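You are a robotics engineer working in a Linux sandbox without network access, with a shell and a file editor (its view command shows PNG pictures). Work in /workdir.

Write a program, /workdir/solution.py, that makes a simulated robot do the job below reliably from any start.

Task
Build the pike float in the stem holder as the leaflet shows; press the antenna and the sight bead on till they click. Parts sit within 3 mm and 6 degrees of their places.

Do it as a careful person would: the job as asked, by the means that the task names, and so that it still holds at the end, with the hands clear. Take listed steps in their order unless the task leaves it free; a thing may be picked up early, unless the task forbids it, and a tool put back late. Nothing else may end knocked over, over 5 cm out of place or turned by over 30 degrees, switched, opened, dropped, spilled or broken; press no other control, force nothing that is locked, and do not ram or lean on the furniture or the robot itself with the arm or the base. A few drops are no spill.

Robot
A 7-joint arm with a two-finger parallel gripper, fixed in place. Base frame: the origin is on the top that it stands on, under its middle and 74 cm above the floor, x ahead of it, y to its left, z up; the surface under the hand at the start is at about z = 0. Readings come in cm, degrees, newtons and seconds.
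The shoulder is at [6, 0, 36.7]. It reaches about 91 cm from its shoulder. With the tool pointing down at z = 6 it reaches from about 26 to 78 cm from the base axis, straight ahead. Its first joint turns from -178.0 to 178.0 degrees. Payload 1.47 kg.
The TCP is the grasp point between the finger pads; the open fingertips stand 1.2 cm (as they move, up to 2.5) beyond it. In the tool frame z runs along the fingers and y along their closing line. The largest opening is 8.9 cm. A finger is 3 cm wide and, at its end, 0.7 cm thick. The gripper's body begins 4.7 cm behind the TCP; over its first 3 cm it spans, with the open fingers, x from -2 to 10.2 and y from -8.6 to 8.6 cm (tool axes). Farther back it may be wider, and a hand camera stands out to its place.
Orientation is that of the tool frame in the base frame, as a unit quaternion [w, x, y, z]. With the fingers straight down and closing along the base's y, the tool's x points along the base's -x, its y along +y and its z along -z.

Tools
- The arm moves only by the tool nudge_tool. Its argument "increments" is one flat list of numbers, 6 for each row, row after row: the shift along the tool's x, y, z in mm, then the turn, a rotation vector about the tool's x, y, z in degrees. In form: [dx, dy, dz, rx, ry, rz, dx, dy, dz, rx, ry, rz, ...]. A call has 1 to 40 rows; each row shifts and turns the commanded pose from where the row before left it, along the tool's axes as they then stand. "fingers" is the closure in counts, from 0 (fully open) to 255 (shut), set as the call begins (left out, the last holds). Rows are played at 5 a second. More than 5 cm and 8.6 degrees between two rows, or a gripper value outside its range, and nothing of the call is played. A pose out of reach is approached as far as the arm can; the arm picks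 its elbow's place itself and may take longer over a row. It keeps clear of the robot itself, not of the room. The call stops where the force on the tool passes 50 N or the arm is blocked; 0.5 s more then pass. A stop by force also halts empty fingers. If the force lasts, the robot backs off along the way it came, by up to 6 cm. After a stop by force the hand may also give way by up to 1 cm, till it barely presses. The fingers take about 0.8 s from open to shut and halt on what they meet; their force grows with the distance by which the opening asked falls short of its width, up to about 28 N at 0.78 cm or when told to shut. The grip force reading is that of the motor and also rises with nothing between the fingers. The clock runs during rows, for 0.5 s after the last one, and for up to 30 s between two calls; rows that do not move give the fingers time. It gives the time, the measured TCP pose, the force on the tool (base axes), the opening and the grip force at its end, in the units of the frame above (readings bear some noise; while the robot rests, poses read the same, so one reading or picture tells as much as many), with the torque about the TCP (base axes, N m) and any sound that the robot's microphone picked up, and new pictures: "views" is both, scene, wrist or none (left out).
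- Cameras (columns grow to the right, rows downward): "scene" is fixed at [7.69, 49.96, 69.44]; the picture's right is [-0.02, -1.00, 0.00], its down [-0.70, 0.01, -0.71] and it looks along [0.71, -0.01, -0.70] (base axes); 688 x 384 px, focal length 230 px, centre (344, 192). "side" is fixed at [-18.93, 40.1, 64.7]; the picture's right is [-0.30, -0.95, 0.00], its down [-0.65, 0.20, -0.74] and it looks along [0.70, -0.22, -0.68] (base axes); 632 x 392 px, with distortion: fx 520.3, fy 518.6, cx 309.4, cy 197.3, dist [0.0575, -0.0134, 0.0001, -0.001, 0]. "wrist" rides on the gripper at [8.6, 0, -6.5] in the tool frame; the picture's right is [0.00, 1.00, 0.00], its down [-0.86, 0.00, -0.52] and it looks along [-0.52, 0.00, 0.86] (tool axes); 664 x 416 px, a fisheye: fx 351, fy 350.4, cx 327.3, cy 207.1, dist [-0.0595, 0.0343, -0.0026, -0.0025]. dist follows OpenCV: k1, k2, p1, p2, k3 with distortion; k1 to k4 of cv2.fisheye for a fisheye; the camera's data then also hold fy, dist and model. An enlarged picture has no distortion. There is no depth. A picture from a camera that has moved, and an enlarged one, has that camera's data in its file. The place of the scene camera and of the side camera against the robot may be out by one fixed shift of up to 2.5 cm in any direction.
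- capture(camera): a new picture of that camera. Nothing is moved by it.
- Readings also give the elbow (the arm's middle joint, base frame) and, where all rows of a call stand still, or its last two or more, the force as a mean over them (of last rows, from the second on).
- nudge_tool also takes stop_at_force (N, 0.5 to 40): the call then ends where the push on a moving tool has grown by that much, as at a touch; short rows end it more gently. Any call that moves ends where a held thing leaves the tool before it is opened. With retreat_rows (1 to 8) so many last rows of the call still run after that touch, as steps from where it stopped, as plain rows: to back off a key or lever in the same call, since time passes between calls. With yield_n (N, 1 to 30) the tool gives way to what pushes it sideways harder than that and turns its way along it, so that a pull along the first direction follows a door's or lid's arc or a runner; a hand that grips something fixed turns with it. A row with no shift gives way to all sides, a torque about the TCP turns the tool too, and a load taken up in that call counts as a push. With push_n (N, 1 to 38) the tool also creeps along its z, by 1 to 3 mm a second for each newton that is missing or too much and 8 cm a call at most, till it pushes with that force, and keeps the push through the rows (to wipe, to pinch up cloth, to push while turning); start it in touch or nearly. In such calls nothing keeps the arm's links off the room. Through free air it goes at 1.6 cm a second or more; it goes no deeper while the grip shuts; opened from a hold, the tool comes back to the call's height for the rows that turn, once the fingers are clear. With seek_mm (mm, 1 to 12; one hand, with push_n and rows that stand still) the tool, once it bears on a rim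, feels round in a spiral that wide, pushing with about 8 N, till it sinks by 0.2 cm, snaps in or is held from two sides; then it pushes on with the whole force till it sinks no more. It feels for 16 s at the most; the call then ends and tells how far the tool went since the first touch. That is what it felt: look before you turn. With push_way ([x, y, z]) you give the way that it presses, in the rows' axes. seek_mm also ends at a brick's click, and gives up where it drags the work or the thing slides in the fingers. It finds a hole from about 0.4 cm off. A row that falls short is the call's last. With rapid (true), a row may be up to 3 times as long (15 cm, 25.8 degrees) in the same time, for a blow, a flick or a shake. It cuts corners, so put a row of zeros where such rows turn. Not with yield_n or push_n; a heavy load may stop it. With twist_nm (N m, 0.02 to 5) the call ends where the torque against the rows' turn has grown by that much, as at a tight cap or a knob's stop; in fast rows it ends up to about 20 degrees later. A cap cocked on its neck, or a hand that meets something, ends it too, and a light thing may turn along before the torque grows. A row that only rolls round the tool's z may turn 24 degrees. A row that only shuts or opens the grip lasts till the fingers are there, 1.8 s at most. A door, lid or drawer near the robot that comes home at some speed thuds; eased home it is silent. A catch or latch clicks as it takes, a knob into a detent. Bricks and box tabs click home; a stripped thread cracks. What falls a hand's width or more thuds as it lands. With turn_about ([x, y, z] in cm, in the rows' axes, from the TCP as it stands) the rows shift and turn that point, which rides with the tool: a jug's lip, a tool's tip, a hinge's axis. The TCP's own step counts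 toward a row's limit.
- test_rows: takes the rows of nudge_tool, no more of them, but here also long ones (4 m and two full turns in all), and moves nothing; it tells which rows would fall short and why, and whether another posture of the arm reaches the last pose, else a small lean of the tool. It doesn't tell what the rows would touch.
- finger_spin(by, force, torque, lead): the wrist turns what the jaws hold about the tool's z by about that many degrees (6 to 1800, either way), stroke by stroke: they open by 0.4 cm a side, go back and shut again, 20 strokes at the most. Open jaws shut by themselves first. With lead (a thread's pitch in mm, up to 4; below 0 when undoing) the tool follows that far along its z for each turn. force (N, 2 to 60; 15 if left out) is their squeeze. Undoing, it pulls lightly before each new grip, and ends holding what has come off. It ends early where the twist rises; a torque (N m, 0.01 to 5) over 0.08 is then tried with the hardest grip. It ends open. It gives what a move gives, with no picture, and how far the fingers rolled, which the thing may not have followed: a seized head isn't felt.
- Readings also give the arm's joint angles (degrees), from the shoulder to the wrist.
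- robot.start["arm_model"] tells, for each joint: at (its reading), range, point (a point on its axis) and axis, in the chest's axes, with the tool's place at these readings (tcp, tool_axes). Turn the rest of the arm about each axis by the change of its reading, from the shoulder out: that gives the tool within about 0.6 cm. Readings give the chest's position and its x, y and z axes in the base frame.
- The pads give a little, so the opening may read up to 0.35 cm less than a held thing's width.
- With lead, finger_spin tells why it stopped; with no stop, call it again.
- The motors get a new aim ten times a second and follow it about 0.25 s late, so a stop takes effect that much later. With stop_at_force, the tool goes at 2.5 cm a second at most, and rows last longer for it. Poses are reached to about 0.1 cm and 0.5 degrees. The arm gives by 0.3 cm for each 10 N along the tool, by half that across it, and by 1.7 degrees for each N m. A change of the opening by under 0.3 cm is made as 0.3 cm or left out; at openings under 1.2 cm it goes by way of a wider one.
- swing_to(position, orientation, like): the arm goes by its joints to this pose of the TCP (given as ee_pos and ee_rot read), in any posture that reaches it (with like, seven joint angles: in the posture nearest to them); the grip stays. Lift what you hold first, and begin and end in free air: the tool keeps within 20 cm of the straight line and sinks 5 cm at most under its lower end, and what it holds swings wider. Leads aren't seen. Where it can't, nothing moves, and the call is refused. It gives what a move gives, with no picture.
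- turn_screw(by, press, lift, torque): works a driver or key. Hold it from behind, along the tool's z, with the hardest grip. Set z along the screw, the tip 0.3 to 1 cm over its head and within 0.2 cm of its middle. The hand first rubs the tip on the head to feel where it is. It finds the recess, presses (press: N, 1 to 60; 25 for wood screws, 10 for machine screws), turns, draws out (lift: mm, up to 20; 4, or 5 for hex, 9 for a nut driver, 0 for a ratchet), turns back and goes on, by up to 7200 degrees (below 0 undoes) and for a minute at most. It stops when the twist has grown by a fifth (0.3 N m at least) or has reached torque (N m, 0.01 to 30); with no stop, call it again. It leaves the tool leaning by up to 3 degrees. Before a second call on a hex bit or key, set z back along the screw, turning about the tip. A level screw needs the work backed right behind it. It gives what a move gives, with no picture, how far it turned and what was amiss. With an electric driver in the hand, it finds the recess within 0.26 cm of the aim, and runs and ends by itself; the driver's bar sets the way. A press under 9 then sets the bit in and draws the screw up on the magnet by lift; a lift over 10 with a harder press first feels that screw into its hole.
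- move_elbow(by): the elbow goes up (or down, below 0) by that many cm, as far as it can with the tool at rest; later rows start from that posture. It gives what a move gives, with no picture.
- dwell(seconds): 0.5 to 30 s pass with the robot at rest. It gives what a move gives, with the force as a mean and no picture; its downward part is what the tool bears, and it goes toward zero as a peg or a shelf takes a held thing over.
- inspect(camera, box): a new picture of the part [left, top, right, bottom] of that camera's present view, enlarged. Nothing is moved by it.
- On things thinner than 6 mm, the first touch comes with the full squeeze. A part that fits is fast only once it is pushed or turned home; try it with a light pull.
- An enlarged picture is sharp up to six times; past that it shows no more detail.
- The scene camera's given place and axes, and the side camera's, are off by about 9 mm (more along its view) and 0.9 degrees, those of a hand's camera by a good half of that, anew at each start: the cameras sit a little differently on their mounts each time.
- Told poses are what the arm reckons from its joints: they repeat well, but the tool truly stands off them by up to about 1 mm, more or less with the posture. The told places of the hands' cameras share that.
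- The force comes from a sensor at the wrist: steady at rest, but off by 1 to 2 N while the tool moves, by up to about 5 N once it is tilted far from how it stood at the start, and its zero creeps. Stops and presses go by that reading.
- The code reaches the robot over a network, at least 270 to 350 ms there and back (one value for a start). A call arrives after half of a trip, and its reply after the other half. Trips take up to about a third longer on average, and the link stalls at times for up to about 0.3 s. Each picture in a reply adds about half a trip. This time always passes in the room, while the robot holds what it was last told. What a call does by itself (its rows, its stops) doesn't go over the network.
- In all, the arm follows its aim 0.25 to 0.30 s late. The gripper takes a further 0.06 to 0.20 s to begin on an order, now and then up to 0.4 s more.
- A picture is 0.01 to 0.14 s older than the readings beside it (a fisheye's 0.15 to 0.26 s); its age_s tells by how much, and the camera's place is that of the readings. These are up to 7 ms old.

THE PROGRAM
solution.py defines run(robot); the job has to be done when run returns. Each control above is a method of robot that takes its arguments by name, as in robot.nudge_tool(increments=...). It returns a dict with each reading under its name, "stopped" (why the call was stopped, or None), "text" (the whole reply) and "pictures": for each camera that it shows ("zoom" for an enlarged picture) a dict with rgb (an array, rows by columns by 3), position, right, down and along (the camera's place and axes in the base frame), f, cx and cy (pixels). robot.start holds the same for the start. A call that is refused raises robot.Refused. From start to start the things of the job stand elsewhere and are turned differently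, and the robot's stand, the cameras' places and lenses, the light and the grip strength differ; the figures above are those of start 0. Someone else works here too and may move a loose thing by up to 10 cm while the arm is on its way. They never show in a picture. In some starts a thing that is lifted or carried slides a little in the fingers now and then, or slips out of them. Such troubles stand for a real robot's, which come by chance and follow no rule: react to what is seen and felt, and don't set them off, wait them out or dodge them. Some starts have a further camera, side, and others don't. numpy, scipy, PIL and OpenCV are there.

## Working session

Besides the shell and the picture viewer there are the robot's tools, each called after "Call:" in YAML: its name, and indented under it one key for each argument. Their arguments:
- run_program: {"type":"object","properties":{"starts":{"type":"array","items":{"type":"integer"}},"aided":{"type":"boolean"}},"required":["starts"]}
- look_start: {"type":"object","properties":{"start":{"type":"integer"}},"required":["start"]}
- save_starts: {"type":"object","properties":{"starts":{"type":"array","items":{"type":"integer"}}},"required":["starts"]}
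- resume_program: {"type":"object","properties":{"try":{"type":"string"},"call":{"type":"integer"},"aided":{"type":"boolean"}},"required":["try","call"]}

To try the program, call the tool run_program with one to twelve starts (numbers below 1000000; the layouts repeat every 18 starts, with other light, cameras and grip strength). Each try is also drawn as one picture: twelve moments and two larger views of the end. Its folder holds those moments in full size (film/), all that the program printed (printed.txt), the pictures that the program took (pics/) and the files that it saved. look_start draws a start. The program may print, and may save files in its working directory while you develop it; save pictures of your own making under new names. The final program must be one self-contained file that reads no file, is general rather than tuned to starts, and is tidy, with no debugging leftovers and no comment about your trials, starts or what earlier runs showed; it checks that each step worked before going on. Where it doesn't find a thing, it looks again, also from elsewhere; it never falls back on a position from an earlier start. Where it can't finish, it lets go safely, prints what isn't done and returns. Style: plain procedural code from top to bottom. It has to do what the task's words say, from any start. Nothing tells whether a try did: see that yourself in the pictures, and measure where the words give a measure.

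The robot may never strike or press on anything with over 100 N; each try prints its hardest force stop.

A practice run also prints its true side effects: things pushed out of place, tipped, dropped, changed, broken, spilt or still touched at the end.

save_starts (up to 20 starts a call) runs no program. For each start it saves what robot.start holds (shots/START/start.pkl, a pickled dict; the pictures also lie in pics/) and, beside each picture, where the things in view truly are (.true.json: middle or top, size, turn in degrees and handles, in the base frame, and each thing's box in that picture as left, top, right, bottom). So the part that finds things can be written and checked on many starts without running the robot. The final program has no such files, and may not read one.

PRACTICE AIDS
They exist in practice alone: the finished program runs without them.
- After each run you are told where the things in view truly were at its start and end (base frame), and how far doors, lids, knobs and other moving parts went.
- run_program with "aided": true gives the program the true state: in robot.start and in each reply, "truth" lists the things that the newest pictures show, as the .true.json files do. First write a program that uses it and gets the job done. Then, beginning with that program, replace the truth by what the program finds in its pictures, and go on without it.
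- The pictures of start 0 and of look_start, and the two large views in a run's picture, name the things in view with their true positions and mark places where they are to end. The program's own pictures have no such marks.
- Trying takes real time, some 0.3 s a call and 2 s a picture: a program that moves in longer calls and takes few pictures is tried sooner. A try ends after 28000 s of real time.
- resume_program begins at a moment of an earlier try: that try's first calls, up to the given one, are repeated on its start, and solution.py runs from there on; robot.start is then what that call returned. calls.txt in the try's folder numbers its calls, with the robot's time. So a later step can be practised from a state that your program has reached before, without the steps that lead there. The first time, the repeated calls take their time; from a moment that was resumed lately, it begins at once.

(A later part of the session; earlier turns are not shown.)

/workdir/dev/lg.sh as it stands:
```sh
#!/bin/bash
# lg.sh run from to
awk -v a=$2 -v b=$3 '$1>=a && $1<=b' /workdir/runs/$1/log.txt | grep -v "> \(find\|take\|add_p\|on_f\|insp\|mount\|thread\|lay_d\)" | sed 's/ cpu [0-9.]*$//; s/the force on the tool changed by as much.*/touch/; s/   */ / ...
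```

View /workdir/dev/a.png

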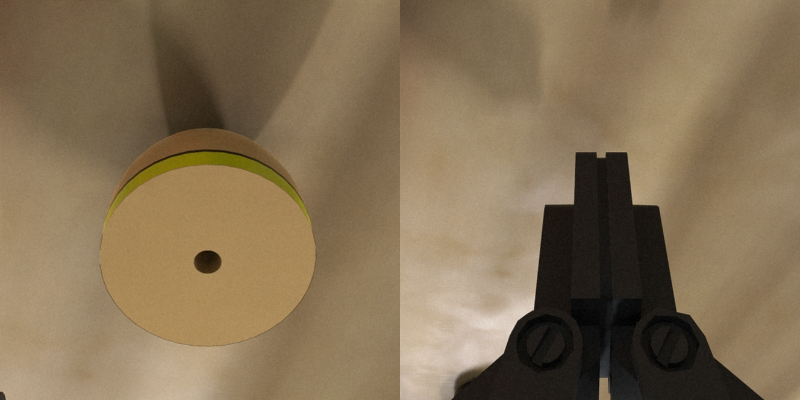

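Call:
run_program:
  starts: [120,121,122,123,124,125]
  aided: true

```text
start 120: the program ran to its end; ended at 2608 s after 1053 calls; force stops 0; side effects: none; picture: runs/032_start120/film.png
truly, at the start (base frame, cm): float stem middle [40.9, -5.0, 8.6], turned -46.0 degrees; small steel ring middle [60.8, 1.4, 0.5], turned 153.0 degrees; large brass ring middle [62.1, -27.9, 0.5], turned -141.0 degrees; balsa belly middle [44.3, -14.4, 1.8], turned 133.0 degrees; black band middle [65.7, -36.5, 0.5], turned 14.0 degrees; orange crown middle [60.5, -7.5, 1.5], turned 117.0 degrees; white collar middle [54.4, -25.0, 0.5], turned 36.0 degrees; lime antenna middle [52.5, 6.1, 3.8], turned -46.0 degrees; red sight bead middle [43.2, -17.9, 1.0], turned 22.0 degrees; steel spacer middle [33.7, -0.9, 0.5], turned -45.0 degrees; peg board middle [46.9, 0.7, 1.7], turned -46.0 degrees; thumb nut middle [39.2, 4.2, 0.8], turned -45.0 degrees; steel spacer middle [29.8, 3.0, 0.5], turned -45.0 degrees; thumb nut middle [34.8, 8.6, 0.8], turned -45.0 degrees
truly, at the end (base frame, cm): float stem middle [51.7, -14.0, 8.2], turned -61.0 degrees; small steel ring middle [51.8, -14.0, 3.7], turned -108.0 degrees; large brass ring middle [51.8, -14.1, 4.6], turned -115.0 degrees; balsa belly middle [51.7, -14.0, 7.5], turned -95.0 degrees; black band middle [51.7, -14.0, 10.3], turned 25.0 degrees; orange crown middle [51.8, -14.0, 12.3], turned 98.0 degrees; white collar middle [51.8, -14.0, 14.3], turned 15.0 degrees; lime antenna middle [59.7, -29.1, 0.6], turned -92.0 degrees; red sight bead middle [45.7, -31.9, 1.0], turned -104.0 degrees; peg board middle [46.9, 0.7, 1.7], turned -47.0 degrees; steel spacer middle [33.7, -0.9, 0.5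], turned -45.0 degrees
467 on_float failed lime antenna
528 mount failed lime antenna
562 mount failed lime antenna
588 mount failed lime antenna
616 mount failed lime antenna
642 mount failed lime antenna
673 mount failed lime antenna
700 mount failed lime antenna
727 mount failed lime antenna
762 mount failed lime antenna
792 mount failed lime antenna
821 mount failed lime antenna
850 mount failed lime antenna
884 mount failed lime antenna
915 mount failed lime antenna
946 mount failed lime antenna
972 mount failed lime antenna
1007 mount failed lime antenna
1039 mount failed lime antenna
Not put on: lime antenna, red sight bead
built 7 calls 1053 clock 2607.9 cpu 195

start 121: the program ran to its end; ended at 1087 s after 510 calls; force stops 0; side effects: none; picture: runs/032_start121/film.png
truly, at the start (base frame, cm): float stem middle [10.4, -33.2, 8.6], turned -95.0 degrees; small steel ring middle [28.3, -69.6, 0.5], turned 17.0 degrees; large brass ring middle [14.2, -55.1, 0.5], turned -98.0 degrees; balsa belly middle [19.5, -67.5, 2.4], turned -148.0 degrees; black band middle [10.5, -69.6, 0.5], turned -105.0 degrees; orange crown middle [7.7, -51.8, 1.5], turned -174.0 degrees; white collar middle [14.5, -61.4, 0.5], turned -149.0 degrees; lime antenna middle [26.3, -34.6, 3.8], turned -95.0 degrees; red sight bead middle [26.4, -24.8, 1.0], turned 150.0 degrees; peg board middle [18.6, -33.9, 1.7], turned -95.0 degrees; steel spacer middle [13.2, -24.5, 0.5], turned -90.0 degrees; steel spacer middle [13.2, -19.0, 0.5], turned -90.0 degrees; thumb nut middle [20.7, -24.8, 0.8], turned -90.0 degrees; thumb nut middle [20.7, -18.5, 0.8], turned -90.0 degrees
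truly, at the end (base frame, cm): float stem middle [16.7, -46.5, 8.2], turned -87.0 degrees; small steel ring middle [16.7, -46.5, 3.7], turned -19.0 degrees; large brass ring middle [16.7, -46.6, 4.6], turned -144.0 degrees; balsa belly middle [16.7, -46.6, 7.5], turned -148.0 degrees; black band middle [16.7, -46.5, 10.3], turned -96.0 degrees; orange crown middle [16.7, -46.5, 12.3], turned -122.0 degrees; white collar middle [16.7, -46.6, 14.3], turned -141.0 degrees; lime antenna middle [16.7, -46.5, 17.7], turned -58.0 degrees; red sight bead middle [16.7, -46.5, 20.7], turned 127.0 degrees; peg board middle [18.6, -33.9, 1.7], turned -95.0 degrees; steel spacer middle [13.2, -24.5, 0.5], turned -90.0 degrees; thumb nut middle [20.7, -24.8, 0.8], turned -90.0 degrees; steel spacer middle [13.2, -19.0, 0.5], turned -90.0 degrees; thumb nut middle [20.7, -18.5, 0.8], turned -90.0 degrees; pike float leaflet middle [47.5, -49.3, 13.3], turned -88.0 degrees
111 take failed small steel ring
built 9 calls 510 clock 1085.3 cpu 111

start 122: the program ran to its end; ended at 1174 s after 577 calls; force stops 0; side effects: none; picture: runs/032_start122/film.png
truly, at the start (base frame, cm): float stem middle [32.0, 22.9, 8.6], turned 0.0 degrees; small steel ring middle [42.7, 32.0, 0.5], turned -21.0 degrees; large brass ring middle [44.4, 11.1, 0.5], turned 172.0 degrees; balsa belly middle [59.9, 31.4, 3.3], turned -109.0 degrees; black band middle [60.8, 31.4, 0.5], turned -16.0 degrees; orange crown middle [56.0, 11.2, 1.5], turned 91.0 degrees; white collar middle [63.1, 12.5, 0.5], turned -28.0 degrees; lime antenna middle [32.1, 38.9, 3.8], turned 0.0 degrees; red sight bead middle [73.4, 34.2, 1.0], turned -169.0 degrees; thumb nut middle [24.8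, 30.7, 0.8], turned 0.0 degrees; peg board middle [32.1, 31.2, 1.7], turned 0.0 degrees; steel spacer middle [24.5, 23.2, 0.5], turned 0.0 degrees; thumb nut middle [18.5, 30.7, 0.8], turned 0.0 degrees; steel spacer middle [19.0, 23.2, 0.5], turned 0.0 degrees; pike float leaflet middle [46.5, 58.1, 13.3], turned 0.0 degrees; mould top middle [4.0, 38.7, 0.8], turned 0.0 degrees
truly, at the end (base frame, cm): float stem middle [46.5, 26.7, 8.2], turned -15.0 degrees; small steel ring middle [46.5, 26.7, 3.7], turned -118.0 degrees; large brass ring middle [46.5, 26.7, 4.6], turned 169.0 degrees; balsa belly middle [46.5, 26.6, 7.5], turned -116.0 degrees; black band middle [46.5, 26.6, 10.3], turned -18.0 degrees; orange crown middle [46.5, 26.6, 12.3], turned 110.0 degrees; white collar middle [46.5, 26.6, 14.3], turned -13.0 degrees; lime antenna middle [46.5, 26.7, 17.7], turned -29.0 degrees; red sight bead middle [46.5, 26.6, 20.7], turned 32.0 degrees; peg board middle [32.1, 31.2, 1.7], turned 0.0 degrees; steel spacer middle [24.5, 23.2, 0.5], turned 0.0 degrees; thumb nut middle [24.8, 30.7, 0.8], turned 0.0 degrees; steel spacer middle [19.0, 23.2, 0.5], turned 0.0 degrees; thumb nut middle [18.5, 30.7, 0.8], turned 0.0 degrees; pike float leaflet middle [46.5, 58.1, 13.3], turned 0.0 degrees
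246 find failed black band
486 mount failed red sight bead
built 9 calls 577 clock 1173.1 cpu 104

start 123: the program ran to its end; ended at 1236 s after 566 calls; force stops 0; side effects: none; picture: runs/032_start123/film.png
truly, at the start (base frame, cm): float stem middle [22.8, 20.0, 8.6], turned -3.0 degrees; small steel ring middle [27.2, 11.9, 0.5], turned 127.0 degrees; large brass ring middle [44.7, 25.0, 0.5], turned -141.0 degrees; balsa belly middle [20.6, 45.9, 2.4], turned -27.0 degrees; black band middle [57.1, 21.8, 0.5], turned 2.0 degrees; orange crown middle [40.2, 34.7, 1.5], turned -27.0 degrees; white collar middle [36.1, 17.1, 0.5], turned 157.0 degrees; lime antenna middle [23.5, 36.0, 3.8], turned -3.0 degrees; red sight bead middle [60.9, 35.6, 1.0], turned 25.0 degrees; peg board middle [23.2, 28.2, 1.7], turned -3.0 degrees; thumb nut middle [14.8, 30.7, 0.8], turned 0.0 degrees; thumb nut middle [8.5, 30.7, 0.8], turned 0.0 degrees; steel spacer middle [14.5, 23.2, 0.5], turned 0.0 degrees; pike float leaflet middle [47.6, 53.9, 13.3], turned -1.0 degrees; steel spacer middle [9.0, 23.2, 0.5], turned 0.0 degrees
truly, at the end (base frame, cm): float stem middle [36.5, 26.7, 8.2], turned 8.0 degrees; small steel ring middle [36.6, 26.7, 3.7], turned 140.0 degrees; large brass ring middle [36.6, 26.7, 4.6], turned 104.0 degrees; balsa belly middle [36.5, 26.7, 7.5], turned 29.0 degrees; black band middle [36.6, 26.7, 10.3], turned 20.0 degrees; orange crown middle [36.5, 26.6, 12.3], turned -31.0 degrees; white collar middle [36.6, 26.7, 14.3], turned 59.0 degrees; lime antenna middle [36.5, 26.7, 17.7], turned -56.0 degrees; red sight bead middle [36.5, 26.7, 20.7], turned 31.0 degrees; peg board middle [23.2, 28.2, 1.7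], turned -3.0 degrees; pike float leaflet middle [47.6, 53.9, 13.3], turned -1.0 degrees; steel spacer middle [14.5, 23.2, 0.5], turned 0.0 degrees; thumb nut middle [14.8, 30.7, 0.8], turned 0.0 degrees
61 mount failed stem
158 take failed small steel ring
built 9 calls 566 clock 1234.8 cpu 150

start 124: the program ran to its end; ended at 964 s after 460 calls; force stops 0; side effects: none; picture: runs/032_start124/film.png
truly, at the start (base frame, cm): float stem middle [38.0, 15.8, 8.6], turned -1.0 degrees; small steel ring middle [61.8, 26.2, 0.5], turned 116.0 degrees; large brass ring middle [46.9, 27.0, 0.5], turned -126.0 degrees; balsa belly middle [53.0, 11.2, 2.4], turned -16.0 degrees; black band middle [69.3, 27.9, 0.5], turned 89.0 degrees; orange crown middle [52.8, 31.0, 1.5], turned 8.0 degrees; white collar middle [34.1, 40.0, 0.5], turned 20.0 degrees; lime antenna middle [38.3, 31.8, 3.8], turned -1.0 degrees; red sight bead middle [69.7, 9.5, 1.0], turned -96.0 degrees; peg board middle [38.2, 24.0, 1.7], turned -1.0 degrees; steel spacer middle [29.5, 18.2, 0.5], turned 0.0 degrees; steel spacer middle [24.0, 18.2, 0.5], turned 0.0 degrees; thumb nut middle [29.8, 25.7, 0.8], turned 0.0 degrees; thumb nut middle [23.5, 25.7, 0.8], turned 0.0 degrees
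truly, at the end (base frame, cm): float stem middle [51.5, 21.7, 8.2], turned 3.0 degrees; small steel ring middle [51.5, 21.7, 3.7], turned 121.0 degrees; large brass ring middle [51.5, 21.8, 4.6], turned -88.0 degrees; balsa belly middle [51.5, 21.7, 7.5], turned -2.0 degrees; black band middle [51.5, 21.7, 10.3], turned 91.0 degrees; orange crown middle [51.5, 21.7, 12.3], turned -48.0 degrees; white collar middle [51.5, 21.7, 14.3], turned 138.0 degrees; lime antenna middle [51.5, 21.7, 17.7], turned 3.0 degrees; red sight bead middle [51.5, 21.7, 20.7], turned -81.0 degrees; peg board middle [38.2, 24.0, 1.7], turned -1.0 degrees; thumb nut middle [29.8, 25.7, 0.8], turned 0.0 degrees; steel spacer middle [29.5, 18.2, 0.5], turned 0.0 degrees; thumb nut middle [23.5, 25.7, 0.8], turned 0.0 degrees; steel spacer middle [24.0, 18.2, 0.5], turned 0.0 degrees; pike float leaflet middle [52.3, 52.9, 13.3], turned 1.0 degrees; mould top middle [9.0, 33.7, 0.8], turned 0.0 degrees
built 9 calls 460 clock 963.2 cpu 71

start 125: the program ran to its end; ended at 1018 s after 512 calls; force stops 0; side effects: none; picture: runs/032_start125/film.png
truly, at the start (base frame, cm): float stem middle [28.5, 22.1, 8.6], turned 2.0 degrees; small steel ring middle [42.1, 16.8, 0.5], turned -57.0 degrees; large brass ring middle [43.5, 41.4, 0.5], turned 35.0 degrees; balsa belly middle [47.4, 13.9, 2.4], turned 175.0 degrees; black band middle [38.8, 6.3, 0.5], turned -118.0 degrees; orange crown middle [56.3, 18.2, 1.5], turned -82.0 degrees; white collar middle [50.2, 45.5, 0.5], turned -77.0 degrees; lime antenna middle [27.8, 38.1, 3.8], turned 2.0 degrees; red sight bead middle [48.2, 34.8, 1.0], turned 63.0 degrees; peg board middle [28.1, 30.3, 1.7], turned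 2.0 degrees; thumb nut middle [19.8, 30.7, 0.8], turned 0.0 degrees; steel spacer middle [19.5, 23.2, 0.5], turned 0.0 degrees; thumb nut middle [13.5, 30.7, 0.8], turned 0.0 degrees; steel spacer middle [14.0, 23.2, 0.5], turned 0.0 degrees; pike float leaflet middle [41.5, 58.1, 13.3], turned 0.0 degrees
truly, at the end (base frame, cm): float stem middle [41.5, 26.7, 8.2], turned -5.0 degrees; small steel ring middle [41.6, 26.7, 3.7], turned 25.0 degrees; large brass ring middle [41.6, 26.7, 4.6], turned 65.0 degrees; balsa belly middle [41.6, 26.7, 7.5], turned -170.0 degrees; black band middle [41.6, 26.7, 10.3], turned -79.0 degrees; orange crown middle [41.6, 26.7, 12.3], turned -62.0 degrees; white collar middle [41.6, 26.7, 14.3], turned 50.0 degrees; lime antenna middle [41.6, 26.7, 17.7], turned 22.0 degrees; red sight bead middle [41.6, 26.7, 20.7], turned 134.0 degrees; peg board middle [28.1, 30.3, 1.7], turned 2.0 degrees; pike float leaflet middle [41.5, 58.1, 13.3], turned 0.0 degrees; thumb nut middle [19.8, 30.7, 0.8], turned 0.0 degrees; steel spacer middle [19.5, 23.2, 0.5], turned 0.0 degrees
225 take failed black band
built 9 calls 512 clock 1017.2 cpu 107
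```

```bash
cd /workdir/dev; ./lg.sh 032_start120 432 468 175 | cut -c1-200; ./lg.sh 032_start120 468 600 195 | grep -E "left the tool|< (find|plan_grasp|take|mount|lay_down|plan_mount|thread|inspect_held)|inhand" | cut -c1-200 | head -30
```

```text
 432 970.1 - nudge [47.68, -2.55, 28.98] F [-0.1, -0.3, -0.2] op 2.6 
 433 972.5 - swing [52.59, 6.05, 28.98] F [-0.4, -0.1, -0.2] op 2.6 
 434 980.9 - nudge [52.54, 5.99, 13.18] F [-0.1, 0.1, -0.4] op 2.6 
 435 980.9 < match lime antenna ([52.57 6.02 3.84], [-0. 0. 1.], 0.90) TRUE [52.5, 6.1, 3.8] tilt 0
 436 985.3 - nudge [52.57, 6.01, 6.89] F [-0.3, -0.3, -0.3] op 2.6 
 437 987.7 - nudge [52.59, 6.03, 5.96] F [-0.4, 0.0, -0.1] op 2.6 
 438 989.2 - nudge [52.61, 6.03, 5.98] F [-0.5, -0.3, -0.1] op 1.15 
 439 989.2 < match lime antenna ([52.65 5.96 3.84], [-0. 0. 1.], 0.48) TRUE [52.6, 6.0, 3.8] tilt 1
 440 992.5 - nudge [52.56, 6.02, 10.01] F [-0.2, -0.2, -0.5] op 1.15 
 440 992.5 < take ([ 0.04 -0. 2.14], [-0. 0. -1.]) TRUE [52.5, 6.0, 7.8] tilt 1
 440 992.5 inhand err [0.02 0.04 0.07] tilt 1 est 0
 440 992.5 < plan_mount lime antenna R(yaw -197 pitch 0.0) TRUE [52.5, 6.0, 7.8] tilt 1
 441 995.1 - nudge [52.58, 6.13, 29.05] F [0.1, -0.3, -0.1] op 1.15 
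 442 999.0 - swing [47.74, -17.01, 29.0] F [-0.2, -0.1, 0.2] op 1.15 
 443 1001.6 - nudge [47.77, -16.98, 25.24] F [0.2, -0.5, -0.6] op 1.15 
 445 1006.5 - nudge [50.06, -9.31, 25.21] F [0.0, -0.2, -0.3] op 1.15 
 446 1006.5 < match shape ([ 51.84 -14.02 15.48], [-0. 0. 1.], 0.71) 
 447 1006.5 < match lime antenna ([50.22 -9.31 23.07], [-0. -0. 1.], 0.59) TRUE [50.1, -9.3, 23.0] tilt 0
 447 1006.5 < match lime antenna ([49.76 -9.17 22.55], [-0.05 0.02 1. ], 0.61) TRUE [50.1, -9.3, 23.0] tilt 0
 447 1006.5 < inspect_held ([-0.33 -0.04 2.66], [-0.05 -0. -1. ]) TRUE [50.1, -9.3, 23.0] tilt 0
 447 1006.5 inhand err [ 0.37 0.02 -0.45] tilt 0 est 3
 448 1009.5 - nudge [50.09, -9.31, 25.21] F [-0.4, -0.3, -0.4] op 1.15 
 449 1012.5 - nudge [52.29, -14.17, 25.28] F [-0.1, -0.2, -0.3] op 1.15 
 450 1014.5 - nudge [52.27, -14.21, 22.85] F [-0.3, -0.5, -0.3] op 1.15 
 451 1015.6 - nudge [52.18, -14.16, 21.75] F [-0.4, -0.1, -0.3] op 1.15 
 452 1016.7 - nudge [52.33, -14.13, 21.81] F [-0.3, -0.4, -0.6] op 1.15 
 453 1017.9 - nudge [52.33, -14.23, 21.77] F [-0.3, -0.3, -0.3] op 1.15 
 454 1019.0 - nudge [52.18, -14.15, 21.76] F [-0.3, -0.1, -0.2] op 1.15 
 455 1020.1 - nudge [52.34, -14.23, 21.79] F [0.1, -0.3, -0.2] op 1.15 
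 456 1023.2 - nudge [52.34, -14.25, 20.74] F [0.1, -0.2, 0.9] op 1.15 
 456 1023.2 < thread True TRUE [52.3, -14.2, 18.6] tilt 3
 457 1025.0 - nudge [52.46, -14.22, 20.74] F [-0.1, -0.1, 1.0] op 1.15 STOP stopped in row 4: touch
 458 1026.4 - nudge [52.43, -14.22, 20.73] F [-0.1, -0.2, -0.4] op 2.33 ['heard: thud, thud']
 459 1028.6 - nudge [52.57, -14.26, 23.74] F [0.2, -0.5, -0.4] op 2.33 
 460 1029.9 - nudge [52.49, -14.22, 29.02] F [0.0, -0.2, -0.6] op 2.33 
 461 1031.6 - nudge [52.48, -14.23, 28.98] F [-0.2, -0.2, -0.5] op 8.83 
 461 1031.6 < mount True TRUE [83.1, -21.5, 0.6] tilt 90
 462 1033.6 - swing [61.49, -16.57, 28.95] F [0.1, -0.4, -0.4] op 8.83 
 465 1037.1 - swing [54.4, -23.69, 28.99] F [-0.2, -0.5, 0.1] op 8.83 
 467 1037.1 < match lime antenna ([ 52.52 -14.56 17.49], [0.01 0.01 1. ], 0.00) TRUE [83.1, -21.5, 0.6] tilt 90
 467 1037.1 < on_float None TRUE [83.1, -21.5, 0.6] tilt 90
 467 1037.1 > survey_again lime antenna 1
 468 1041.5 - swing [38.05, -4.96, 31.02] F [0.1, -0.2, -0.6] op 8.87 
 489 1088.4 < find ([ 83.11 -21.53 0.69], [-0.96 0.28 0. ]) TRUE [83.1, -21.5, 0.6] tilt 90
 489 1088.4 < plan_grasp lime antenna (12.19, [ 81.85 -21.17 3.1 ], R(yaw -196 pitch -36.0), 2.60, ([-0.35 0. 2.72], [-0.81 0. -0.59]), False) TRUE [83.1, -21.5, 0.6] tilt 90
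 499 1118.8 < take ([-0.32 -0. 2.77], [-0.81 0. -0.59]) TRUE [83.1, -21.5, 4.5] tilt 90
 499 1118.8 inhand err [-0.15 -0.04 0.09] tilt 90 est 90
 512 1153.4 < lay_down None TRUE [58.9, -29.0, 0.6] tilt 90
 518 1163.6 < find ([ 58.97 -29.01 0.64], [ 1. 0. -0.01]) TRUE [58.9, -29.0, 0.6] tilt 90
 518 1163.6 < plan_grasp lime antenna (6.34, [ 59.65 -29.01 2.96], R(yaw -180 pitch 12.0), 2.60, ([-0.18 -0. 2.41], [ 0.98 0. -0.2 ]), False) TRUE [58.9, -29.0, 0.6] tilt 90
 528 1193.0 < take ([-0.2 -0. 2.52], [ 0.98 0. -0.2 ]) TRUE [58.9, -28.9, 4.5] tilt 90
 528 1193.0 inhand err [-0.11 -0.02 0.05] tilt 90 est 91
 528 1193.0 < plan_mount lime antenna None TRUE [58.9, -28.9, 4.5] tilt 90
 528 1193.0 < mount False TRUE [58.9, -28.9, 4.5] tilt 90
 541 1227.9 < lay_down None TRUE [59.7, -29.1, 0.6] tilt 90
 548 1244.0 < find ([ 59.82 -29.12 0.69], [ 1. -0.05 -0.01]) TRUE [59.7, -29.1, 0.6] tilt 90
 548 1244.0 < plan_grasp lime antenna (6.34, [ 60.49 -29.15 2.96], R(yaw -183 pitch 12.0), 2.60, ([-0.18 -0. 2.36], [ 0.98 0. -0.2 ]), False) TRUE [59.7, -29.1, 0.6] tilt 90
 562 1277.8 < take ([-0.25 -0. 2.28], [ 0.98 0. -0.2 ]) TRUE [59.7, -29.1, 4.6] tilt 90
 562 1277.8 inhand err [-0.14 -0.06 0.17] tilt 90 est 91
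 562 1277.8 < plan_mount lime antenna None TRUE [59.7, -29.1, 4.6] tilt 90
 562 1277.8 < mount False TRUE [59.7, -29.1, 4.6] tilt 90
 572 1309.1 < lay_down None TRUE [59.8, -29.1, 0.6] tilt 90
 579 1325.3 < find ([ 59.84 -29.08 0.71], [ 1. -0.03 -0.01]) TRUE [59.8, -29.1, 0.6] tilt 90
 579 1325.3 < plan_grasp lime antenna (6.34, [ 60.51 -29.1 2.96], R(yaw -181 pitch 12.0), 2.60, ([-0.18 -0. 2.35], [ 0.98 -0. -0.2 ]), False) TRUE [59.8, -29.1, 0.6] tilt 90
 588 1353.3 < take ([-0.11 -0. 2.35], [ 0.98 -0. -0.2 ]) TRUE [59.8, -29.0, 4.6] tilt 90
 588 1353.3 inhand err [-0.23 -0.04 0.14] tilt 90 est 91
 588 1353.3 < plan_mount lime antenna None TRUE [59.8, -29.0, 4.6] tilt 90
 588 1353.3 < mount False TRUE [59.8, -29.0, 4.6] tilt 90
 598 1385.8 < lay_down None TRUE [59.7, -29.1, 0.6] tilt 90
```

```bash
cd /workdir/dev && wc -l p*.py hook.py && cat mk.sh && cat p1_head.py p2_move.py
```

```text
  189 p1_head.py
  131 p2_move.py
  258 p3_see.py
  199 p4_survey.py
   92 p5_room.py
  394 p6_job.py
   87 hook.py
 1350 total
#!/bin/bash
cd /workdir/dev
cat p1_head.py p2_move.py p3_see.py p4_survey.py p5_room.py p6_job.py > ../solution.py
if [ "$1" != final ]; then cat hook.py >> ../solution.py; fi
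python3 -c "import ast;ast.parse(open('/workdir/solution.py').read())" && wc -l ../solution.py
"""Builds the pike float in the stem holder, working from the wrist camera and the force sensor.

Lengths are in cm, angles in degrees, forces in N. A part's pose is its centre and its axis;
the axis is the direction that points up in the finished float.
"""
import cv2
import numpy as np
from scipy import ndimage
from scipy.optimize import least_squares
from scipy.spatial.transform import Rotation

UP = np.array([0.0, 0.0, 1.0])
FULL_OPENING = 8.88
TRAVEL_HEIGHT = 29.0
WORK_RADIUS = 42.0  # the hand stays this near to the holder, clear of the room's furniture
HOLDER_TOP = 3.0
BOARD_TOP = 1.0
BLOCK_TOP = 2.6  # the block on the peg board in which the stem stands at first
CELL = 0.25
MAP_CELLS = 384
LEVEL_SHIFT = [1, 1, 0.001, 0.01]  # a fit's play where the height and the axis are known
LEVELS = [0.3, 1.6, 3.6, 6.0, 9.0, 13.0]

# Ranges of log(red / green), log(blue / green) and log(brightness), each relative to the bench.
COLOURS = {
    "bench": [(-0.07, 0.07), (-0.16, 0.13), (-9, 9)],
    "dark wood": [(0.06, 0.28), (-0.28, 0.15), (-9, 9)],
    "balsa": [(0.0, 0.11), (-0.3, -0.04), (-0.35, 9)],
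    "grey": [(-0.34, -0.09), (0.16, 0.55), (-9, 9)],
    "steel": [(-0.34, -0.09), (0.16, 0.55), (-0.25, 0.2)],
    "mirror": [(-0.055, 9), (-9, 0.1), (-9, 9)],
    "white": [(-0.34, -0.09), (0.16, 0.55), (0.12, 9)],
    "shaded white": [(-0.34, -0.055), (0.09, 0.55), (-9, 9)],
    "dark": [(-0.3, 0.08), (0.02, 0.55), (-9, -0.35)],
    "black": [(-0.34, 0.1), (-0.2, 0.55), (-9, -0.6)],
    "brass": [(0.0, 0.4), (-9, -0.35), (-9, 9)],
    "yellow": [(-0.22, 0.02), (-9, -0.28), (-9, 9)],
    "lime": [(-9, -0.2), (-9, -0.5), (-9, 9)],
    "orange": [(0.6, 9), (-9, 0.1), (-9, 9)],
    "red": [(0.6, 9), (0.15, 9), (-9, 9)],
}
COLOUR_SOFTNESS = np.float32([0.04, 0.08, 0.2])
WOOD = "bench or dark wood"
# The colours of a shiny surface where it mirrors the ceiling and where it mirrors the bench.
SHINY = {"metal": ("grey", "mirror"), "gloss": ("grey", "black")}


# ---------------------------------------------------------------- the parts

def turned_shape(profile, **facts):
    """A round shape. Its profile lists (radius, height, colour of the surface from there on)."""
    points = np.array([point[:2] for point in profile], float)
    paints = [point[2] for point in profile[:-1]]
    height = points[:, 1].max()
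    slopes = np.diff(points, axis=0)
    slopes /= np.linalg.norm(slopes, axis=1)[:, None]
    creased = [slopes[i] @ slopes[i + 1] < 0.8 or paints[i] != paints[i + 1] for i in range(len(slopes) - 1)]
    return dict(profile=points - [0, height / 2], slopes=slopes, paints=paints, height=height,
                radius=points[:, 0].max(), creased=[points[0, 0] > 0, *creased, points[-1, 0] > 0.01], **facts)


def ring_profile(radius, height, paint):
    return [(0.293, 0, paint), (radius - 0.06, 0, None), (radius, 0.06, paint), (radius, height - 0.06, None),
            (radius - 0.06, height, paint), (0.293, height, None)]


# seat: the height of the part's underside in the float; grip: the height on the part where the
# fingers take it; tilts: the angles of its axis from the vertical at which it can rest on
# something flat; propped: the same when it leans on something;
# press: the height on the part where the fingertips press it home, and their opening.
STEM = turned_shape(
    [(0, 0, "dark"), (0.6, 0, "dark"), (0.6, 2.7, "dark"), (0.24, 2.7, "dark"), (0.24, 14.9, "dark"),
     (0.12, 15.2, "dark"), (0, 15.2, None)],
    name="stem", colour="dark", seat=0.6, grip=11.2, tilts=[0, 91.6], propped=[75, 83, 91.6, 99, 107])
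STEEL_RING = turned_shape(
    ring_profile(0.735, 0.9, "metal"),
    name="small steel ring", colour="steel", seat=3.3, grip=0.45, tilts=[0, 90], reversible=True)
BRASS_RING = turned_shape(
    ring_profile(1.05, 0.9, "brass"),
    name="large brass ring", colour="brass", seat=4.2, grip=0.45, tilts=[0, 90], reversible=True)
BELLY = turned_shape(
    [(0.4, 0, "balsa"), (0.7, 0, "balsa"), (1.24, 0.8, "balsa"), (1.69, 1.6, "balsa"), (2.05, 2.4, "balsa"),
     (2.27, 3.3, "balsa"), (2.3, 4.08, None), (2.3, 4.2, "yellow"), (2.3, 4.8, "balsa"), (0.293, 4.8, None)],
    name="balsa belly", colour="balsa or yellow", seat=5.1, grip=4.2, tilts=[0, 73, 180], propped=[20, 55, 92, 120, 160])
BAND = turned_shape(
    ring_profile(2.3, 0.9, "gloss"),
    name="black band", colour="grey or black", seat=9.9, grip=0.45, tilts=[0, 90], propped=[18, 40, 65], reversible=True)
CROWN = turned_shape(
    [(r, z, "orange") for r, z in [(0.293, 0), (2.3, 0), (2.3, 0.53), (2.27, 1.23), (2.18, 1.69), (2.02, 2.07),
                                   (1.81, 2.38), (1.54, 2.62), (1.21, 2.81), (0.81, 2.93), (0.293, 2.98)]],
    name="orange crown", colour="orange", seat=10.8, grip=0.7, tilts=[0, 105, 180], propped=range(15, 180, 15))
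COLLAR = turned_shape(
    ring_profile(0.7, 1.0, "shaded white"),
    name="white collar", colour="white", seat=13.8, grip=0.5, tilts=[0, 90], reversible=True)
ANTENNA = turned_shape(
    [(0.26, 0, "lime"), (0.6, 0, "lime"), (0.6, 2.18, None), (0.6, 2.66, "lime"), (0.6, 4.69, "lime"),
     (0.54, 4.75, "lime"), (0.245, 4.75, "lime"), (0.245, 5.45, "lime"), (0.165, 5.6, "lime"), (0, 5.6, None)],
    name="lime antenna", colour="lime", seat=14.9, grip=3.6, tilts=[0, 90], propped=[70, 110], press=(4.75, 0.8))
BEAD = turned_shape(
    [(0.26, 0.12, None), (0.38, 0, "red")]
    + [(1.145 * np.cos(a), 0.87 + 1.145 * np.sin(a), "red") for a in np.linspace(-0.863, np.pi / 2, 14)],
    name="red sight bead", colour="red", seat=19.7, grip=0.87, tilts=[0], press=(2.0, 0.0))
PARTS = [STEM, STEEL_RING, BRASS_RING, BELLY, BAND, CROWN, COLLAR, ANTENNA, BEAD]
SPACER = turned_shape([(0.4, 0, None), (1.0, 0, "dark"), (1.0, 1.0, "grey"), (0.4, 1.0, None)], tilts=[0])
LOOKALIKES = [STEEL_RING, COLLAR, SPACER]
HOLE = turned_shape([(0.635, 0, None), (0.635, 0.01, None)])
STEM_TIP = turned_shape([(0.24, 0, "dark"), (0.24, 0.6, "dark"), (0.12, 0.9, "dark"), (0, 0.9, None)])
STEM_TIP["creased"][0] = False

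now = {}      # the latest readings
arm = {}      # the arm's joint axes
camera = {}   # the wrist camera's lens, its mount and the bench's colour in its pictures
world = {}    # the holder's place, the survey pictures, the obstacles and the parts' poses


# ---------------------------------------------------------------- geometry

def unit(vectors):
    return vectors / (np.linalg.norm(vectors, axis=-1, keepdims=True) + 1e-12)


def turn(degrees):
    """The rotation matrix of a rotation vector."""
    return Rotation.from_rotvec(np.radians(degrees)).as_matrix()


def heading(degrees):
    angle = np.radians(degrees)
    return np.stack([np.cos(angle), np.sin(angle), np.zeros_like(angle)], -1)


def bearing(vector):
    return np.degrees(np.arctan2(vector[1], vector[0]))


def wrapped(degrees):
    return (degrees + 180) % 360 - 180


def at_height(point, height):
    return np.array([point[0], point[1], height])


def level_distance(points, point):
    return np.linalg.norm((points - point)[..., :2], axis=-1)


def tool_axes(yaw, pitch=0.0):
    """Fingers down and the camera looking towards yaw; pitch swings the fingers that way."""
    return turn([0, 0, yaw]) @ turn([0, -pitch, 0]) @ np.diag([-1.0, 1.0, -1.0])


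def levelled(axes):
    """The axes with the fingers pointing down, if they are steeply pitched; else as they are."""
    return axes if axes[2, 2] < -0.8 else tool_axes(bearing(axes[:, 1]) - 90)


def leaning(tilt, yaw):
    return np.sin(np.radians(tilt)) * heading(yaw) + np.cos(np.radians(tilt)) * UP


def square_grid(half, count):
    x, y = np.meshgrid(*[np.linspace(-half, half, count)] * 2, indexing="ij")
    return np.stack([x, y, np.zeros_like(x)], -1)


def rest_height(part, axis):
    """How high the part's centre is above what it rests on."""
    radius, height = part["profile"].T
    return np.max(radius * np.hypot(axis[0], axis[1]) - height * axis[2])


def along(part, pose, height):
    """The point of a part's axis at this height above its underside."""
    return pose[0] + pose[1] * (height - part["height"] / 2)


def seated_pose(part):
    return at_height(world["holder"], part["seat"] + part["height"] / 2), UP


def grip_width(part):
    return 2 * np.interp(part["grip"] - part["height"] / 2, *part["profile"][1:-1, ::-1].T)


def extent(part):
    return np.hypot(part["radius"], part["height"] / 2)


# ---------------------------------------------------------------- moving

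def note(reply):
    w, x, y, z = reply["ee_rot"]
    now.update(position=np.array(reply["ee_pos"]), axes=Rotation.from_quat([x, y, z, w]).as_matrix(),
               opening=reply["opening"], force=np.array(reply["ft_force"]))
    if any(line.startswith("heard") and ("snap" in line or "click" in line) for line in reply["text"].split("\n")):
        now["clicked"] = True
    return not reply.get("stopped")


def learn_arm(start):
    model, chest = start["arm_model"], np.array(start["chest position"])
    arm.update(angles=np.array(model["at"]), limits=np.array(model["range"]), axes=unit(np.array(model["axis"])),
               points=np.array(model["point"]) + chest, tcp=np.array(model["tcp"]) + chest,
               tool=Rotation.from_matrix(np.array(model["tool_axes"]).T).as_matrix())
    arm["base"] = at_height(arm["points"][0], 0)


def forward(joints):
    """The tool's position and axes, and the joints' points and axes, at these joint angles."""
    rotation, shift, points, axes = np.eye(3), np.zeros(3), [], []
    for point, axis, swivel in zip(arm["points"], arm["axes"], turn(arm["axes"] * (joints - arm["angles"])[:, None])):
        points.append(rotation @ point + shift)
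        axes.append(rotation @ axis)
        rotation = rotation @ swivel
        shift = points[-1] - rotation @ point
    return rotation @ arm["tcp"] + shift, rotation @ arm["tool"], np.array(points), np.array(axes)


def posture(position, axes):
    """Joint angles that reach the pose with the elbow up, or None."""
    joints = np.array([bearing(position - arm["base"]), 10, 0, 100, 0, 70, 0])
    roll = forward(joints)[1].T @ axes
    joints[6] = bearing([roll[0, 0] + roll[1, 1], roll[1, 0] - roll[0, 1]])
    free = [0, 1, 3, 4, 5, 6]
    for _ in range(40):
        tcp, tool, points, joint_axes = forward(joints)
        error = np.r_[position - tcp, 30 * Rotation.from_matrix(axes @ tool.T).as_rotvec()]
        if np.linalg.norm(error) < 0.02:
            joints[6] = wrapped(joints[6])
            return joints if (abs(joints - arm["limits"].mean(1)) < np.ptp(arm["limits"], axis=1) / 2 - 5).all() else None
        jacobian = np.c_[np.cross(joint_axes, tcp - points), 30 * joint_axes].T[:, free]
        step = np.linalg.solve(jacobian.T @ jacobian + np.eye(6), jacobian.T @ error)
        joints[free] += np.degrees(step) * min(1, 0.4 / abs(step).max())
    return None


def roomy(position, axes):
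    """The nearest place, in line with the base, that the arm reaches without folding tight, and its posture."""
    for distance in sorted(range(-15, 25, 3), key=abs):
        place = position + distance * unit(at_height(position - arm["base"], 0))
        joints = posture(place, axes)
        if joints is not None and joints[3] < 152:
            return place, joints
    return position, None


def swing(robot, position, axes):
    """Travels through free air to a pose, backing off if it is stopped. Tells whether it got there.

    The long way is made with the fingers pointing down and the elbow not folded tight.
    """
    start, _ = roomy(now["position"], levelled(now["axes"]))
    end, joints = roomy(position, levelled(axes))
    if joints is None or not adjust(robot, start, levelled(now["axes"])):
        return False
    x, y, z, w = Rotation.from_matrix(levelled(axes)).as_quat().tolist()
    try:
        arrived = note(robot.swing_to(position=end.tolist(), orientation=[w, x, y, z], like=joints.tolist()))
    except robot.Refused:
        return False
    if not arrived:
        feel(robot, 3 * unit(start - now["position"]))
    return arrived and adjust(robot, position, axes)


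def adjust(robot, position, axes):
    """Goes straight to a pose unless the tool is about there already. Tells whether it is there."""
    def there():
        return np.linalg.norm(position - now["position"]) < 1 and np.trace(axes.T @ now["axes"]) > 2.998

    return there() or nudge(robot, position - now["position"], axes) and there()


def nudge(robot, shift, axes=None, step=4.0, **options):
    """Moves along a straight line, turning to the given axes. Tells whether it ran unstopped."""
    spin = np.zeros(3) if axes is None else Rotation.from_matrix(now["axes"].T @ axes).as_rotvec(degrees=True)
    count = int(np.clip(np.ceil(max(np.linalg.norm(shift) / step, np.linalg.norm(spin) / 6)), 1, 40))
    rows = [np.r_[10 * shift @ now["axes"] @ turn(spin * i / count), spin] / count for i in range(count)]
    return note(robot.nudge_tool(increments=np.ravel(rows).tolist(), **options))


def bring(robot, point, target, tolerance=0.04):
    """Brings a point that rides with the tool to a target, correcting what the joints leave over."""
    for _ in range(5):
        miss = target - now["position"] - now["axes"] @ point
        if np.hypot(miss[0], miss[1]) < tolerance and abs(miss[2]) < 0.2 or not nudge(robot, miss):
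            return


def feel(robot, shift, step=0.5):
    """Moves until the hand or its load touches something. Tells whether the way was free."""
    return nudge(robot, shift, step=step, stop_at_force=4)


def travel(robot, position, axes):
    """Goes up, across and carefully down to a pose."""
    rise(robot)
    above = at_height(position, max(position[2], TRAVEL_HEIGHT))
    return swing(robot, above, axes) and (above[2] - position[2] < 0.1 or feel(robot, position - now["position"]))


def rise(robot):
    if now["position"][2] < TRAVEL_HEIGHT - 1:
        nudge(robot, UP * (TRAVEL_HEIGHT - now["position"][2]))


def closure(width):
    return int(np.clip(round(255 * (1 - width / FULL_OPENING)), 0, 255))


def set_fingers(robot, width):
    nudge(robot, np.zeros(3), fingers=closure(width))


def fingertip(width):
    """How far the fingertips stand beyond the TCP at this opening."""
    return np.interp(width, [0, 1.6, 3.3, 4.7, 6.8, FULL_OPENING], [2.46, 2.56, 2.52, 2.38, 1.96, 1.26])
```

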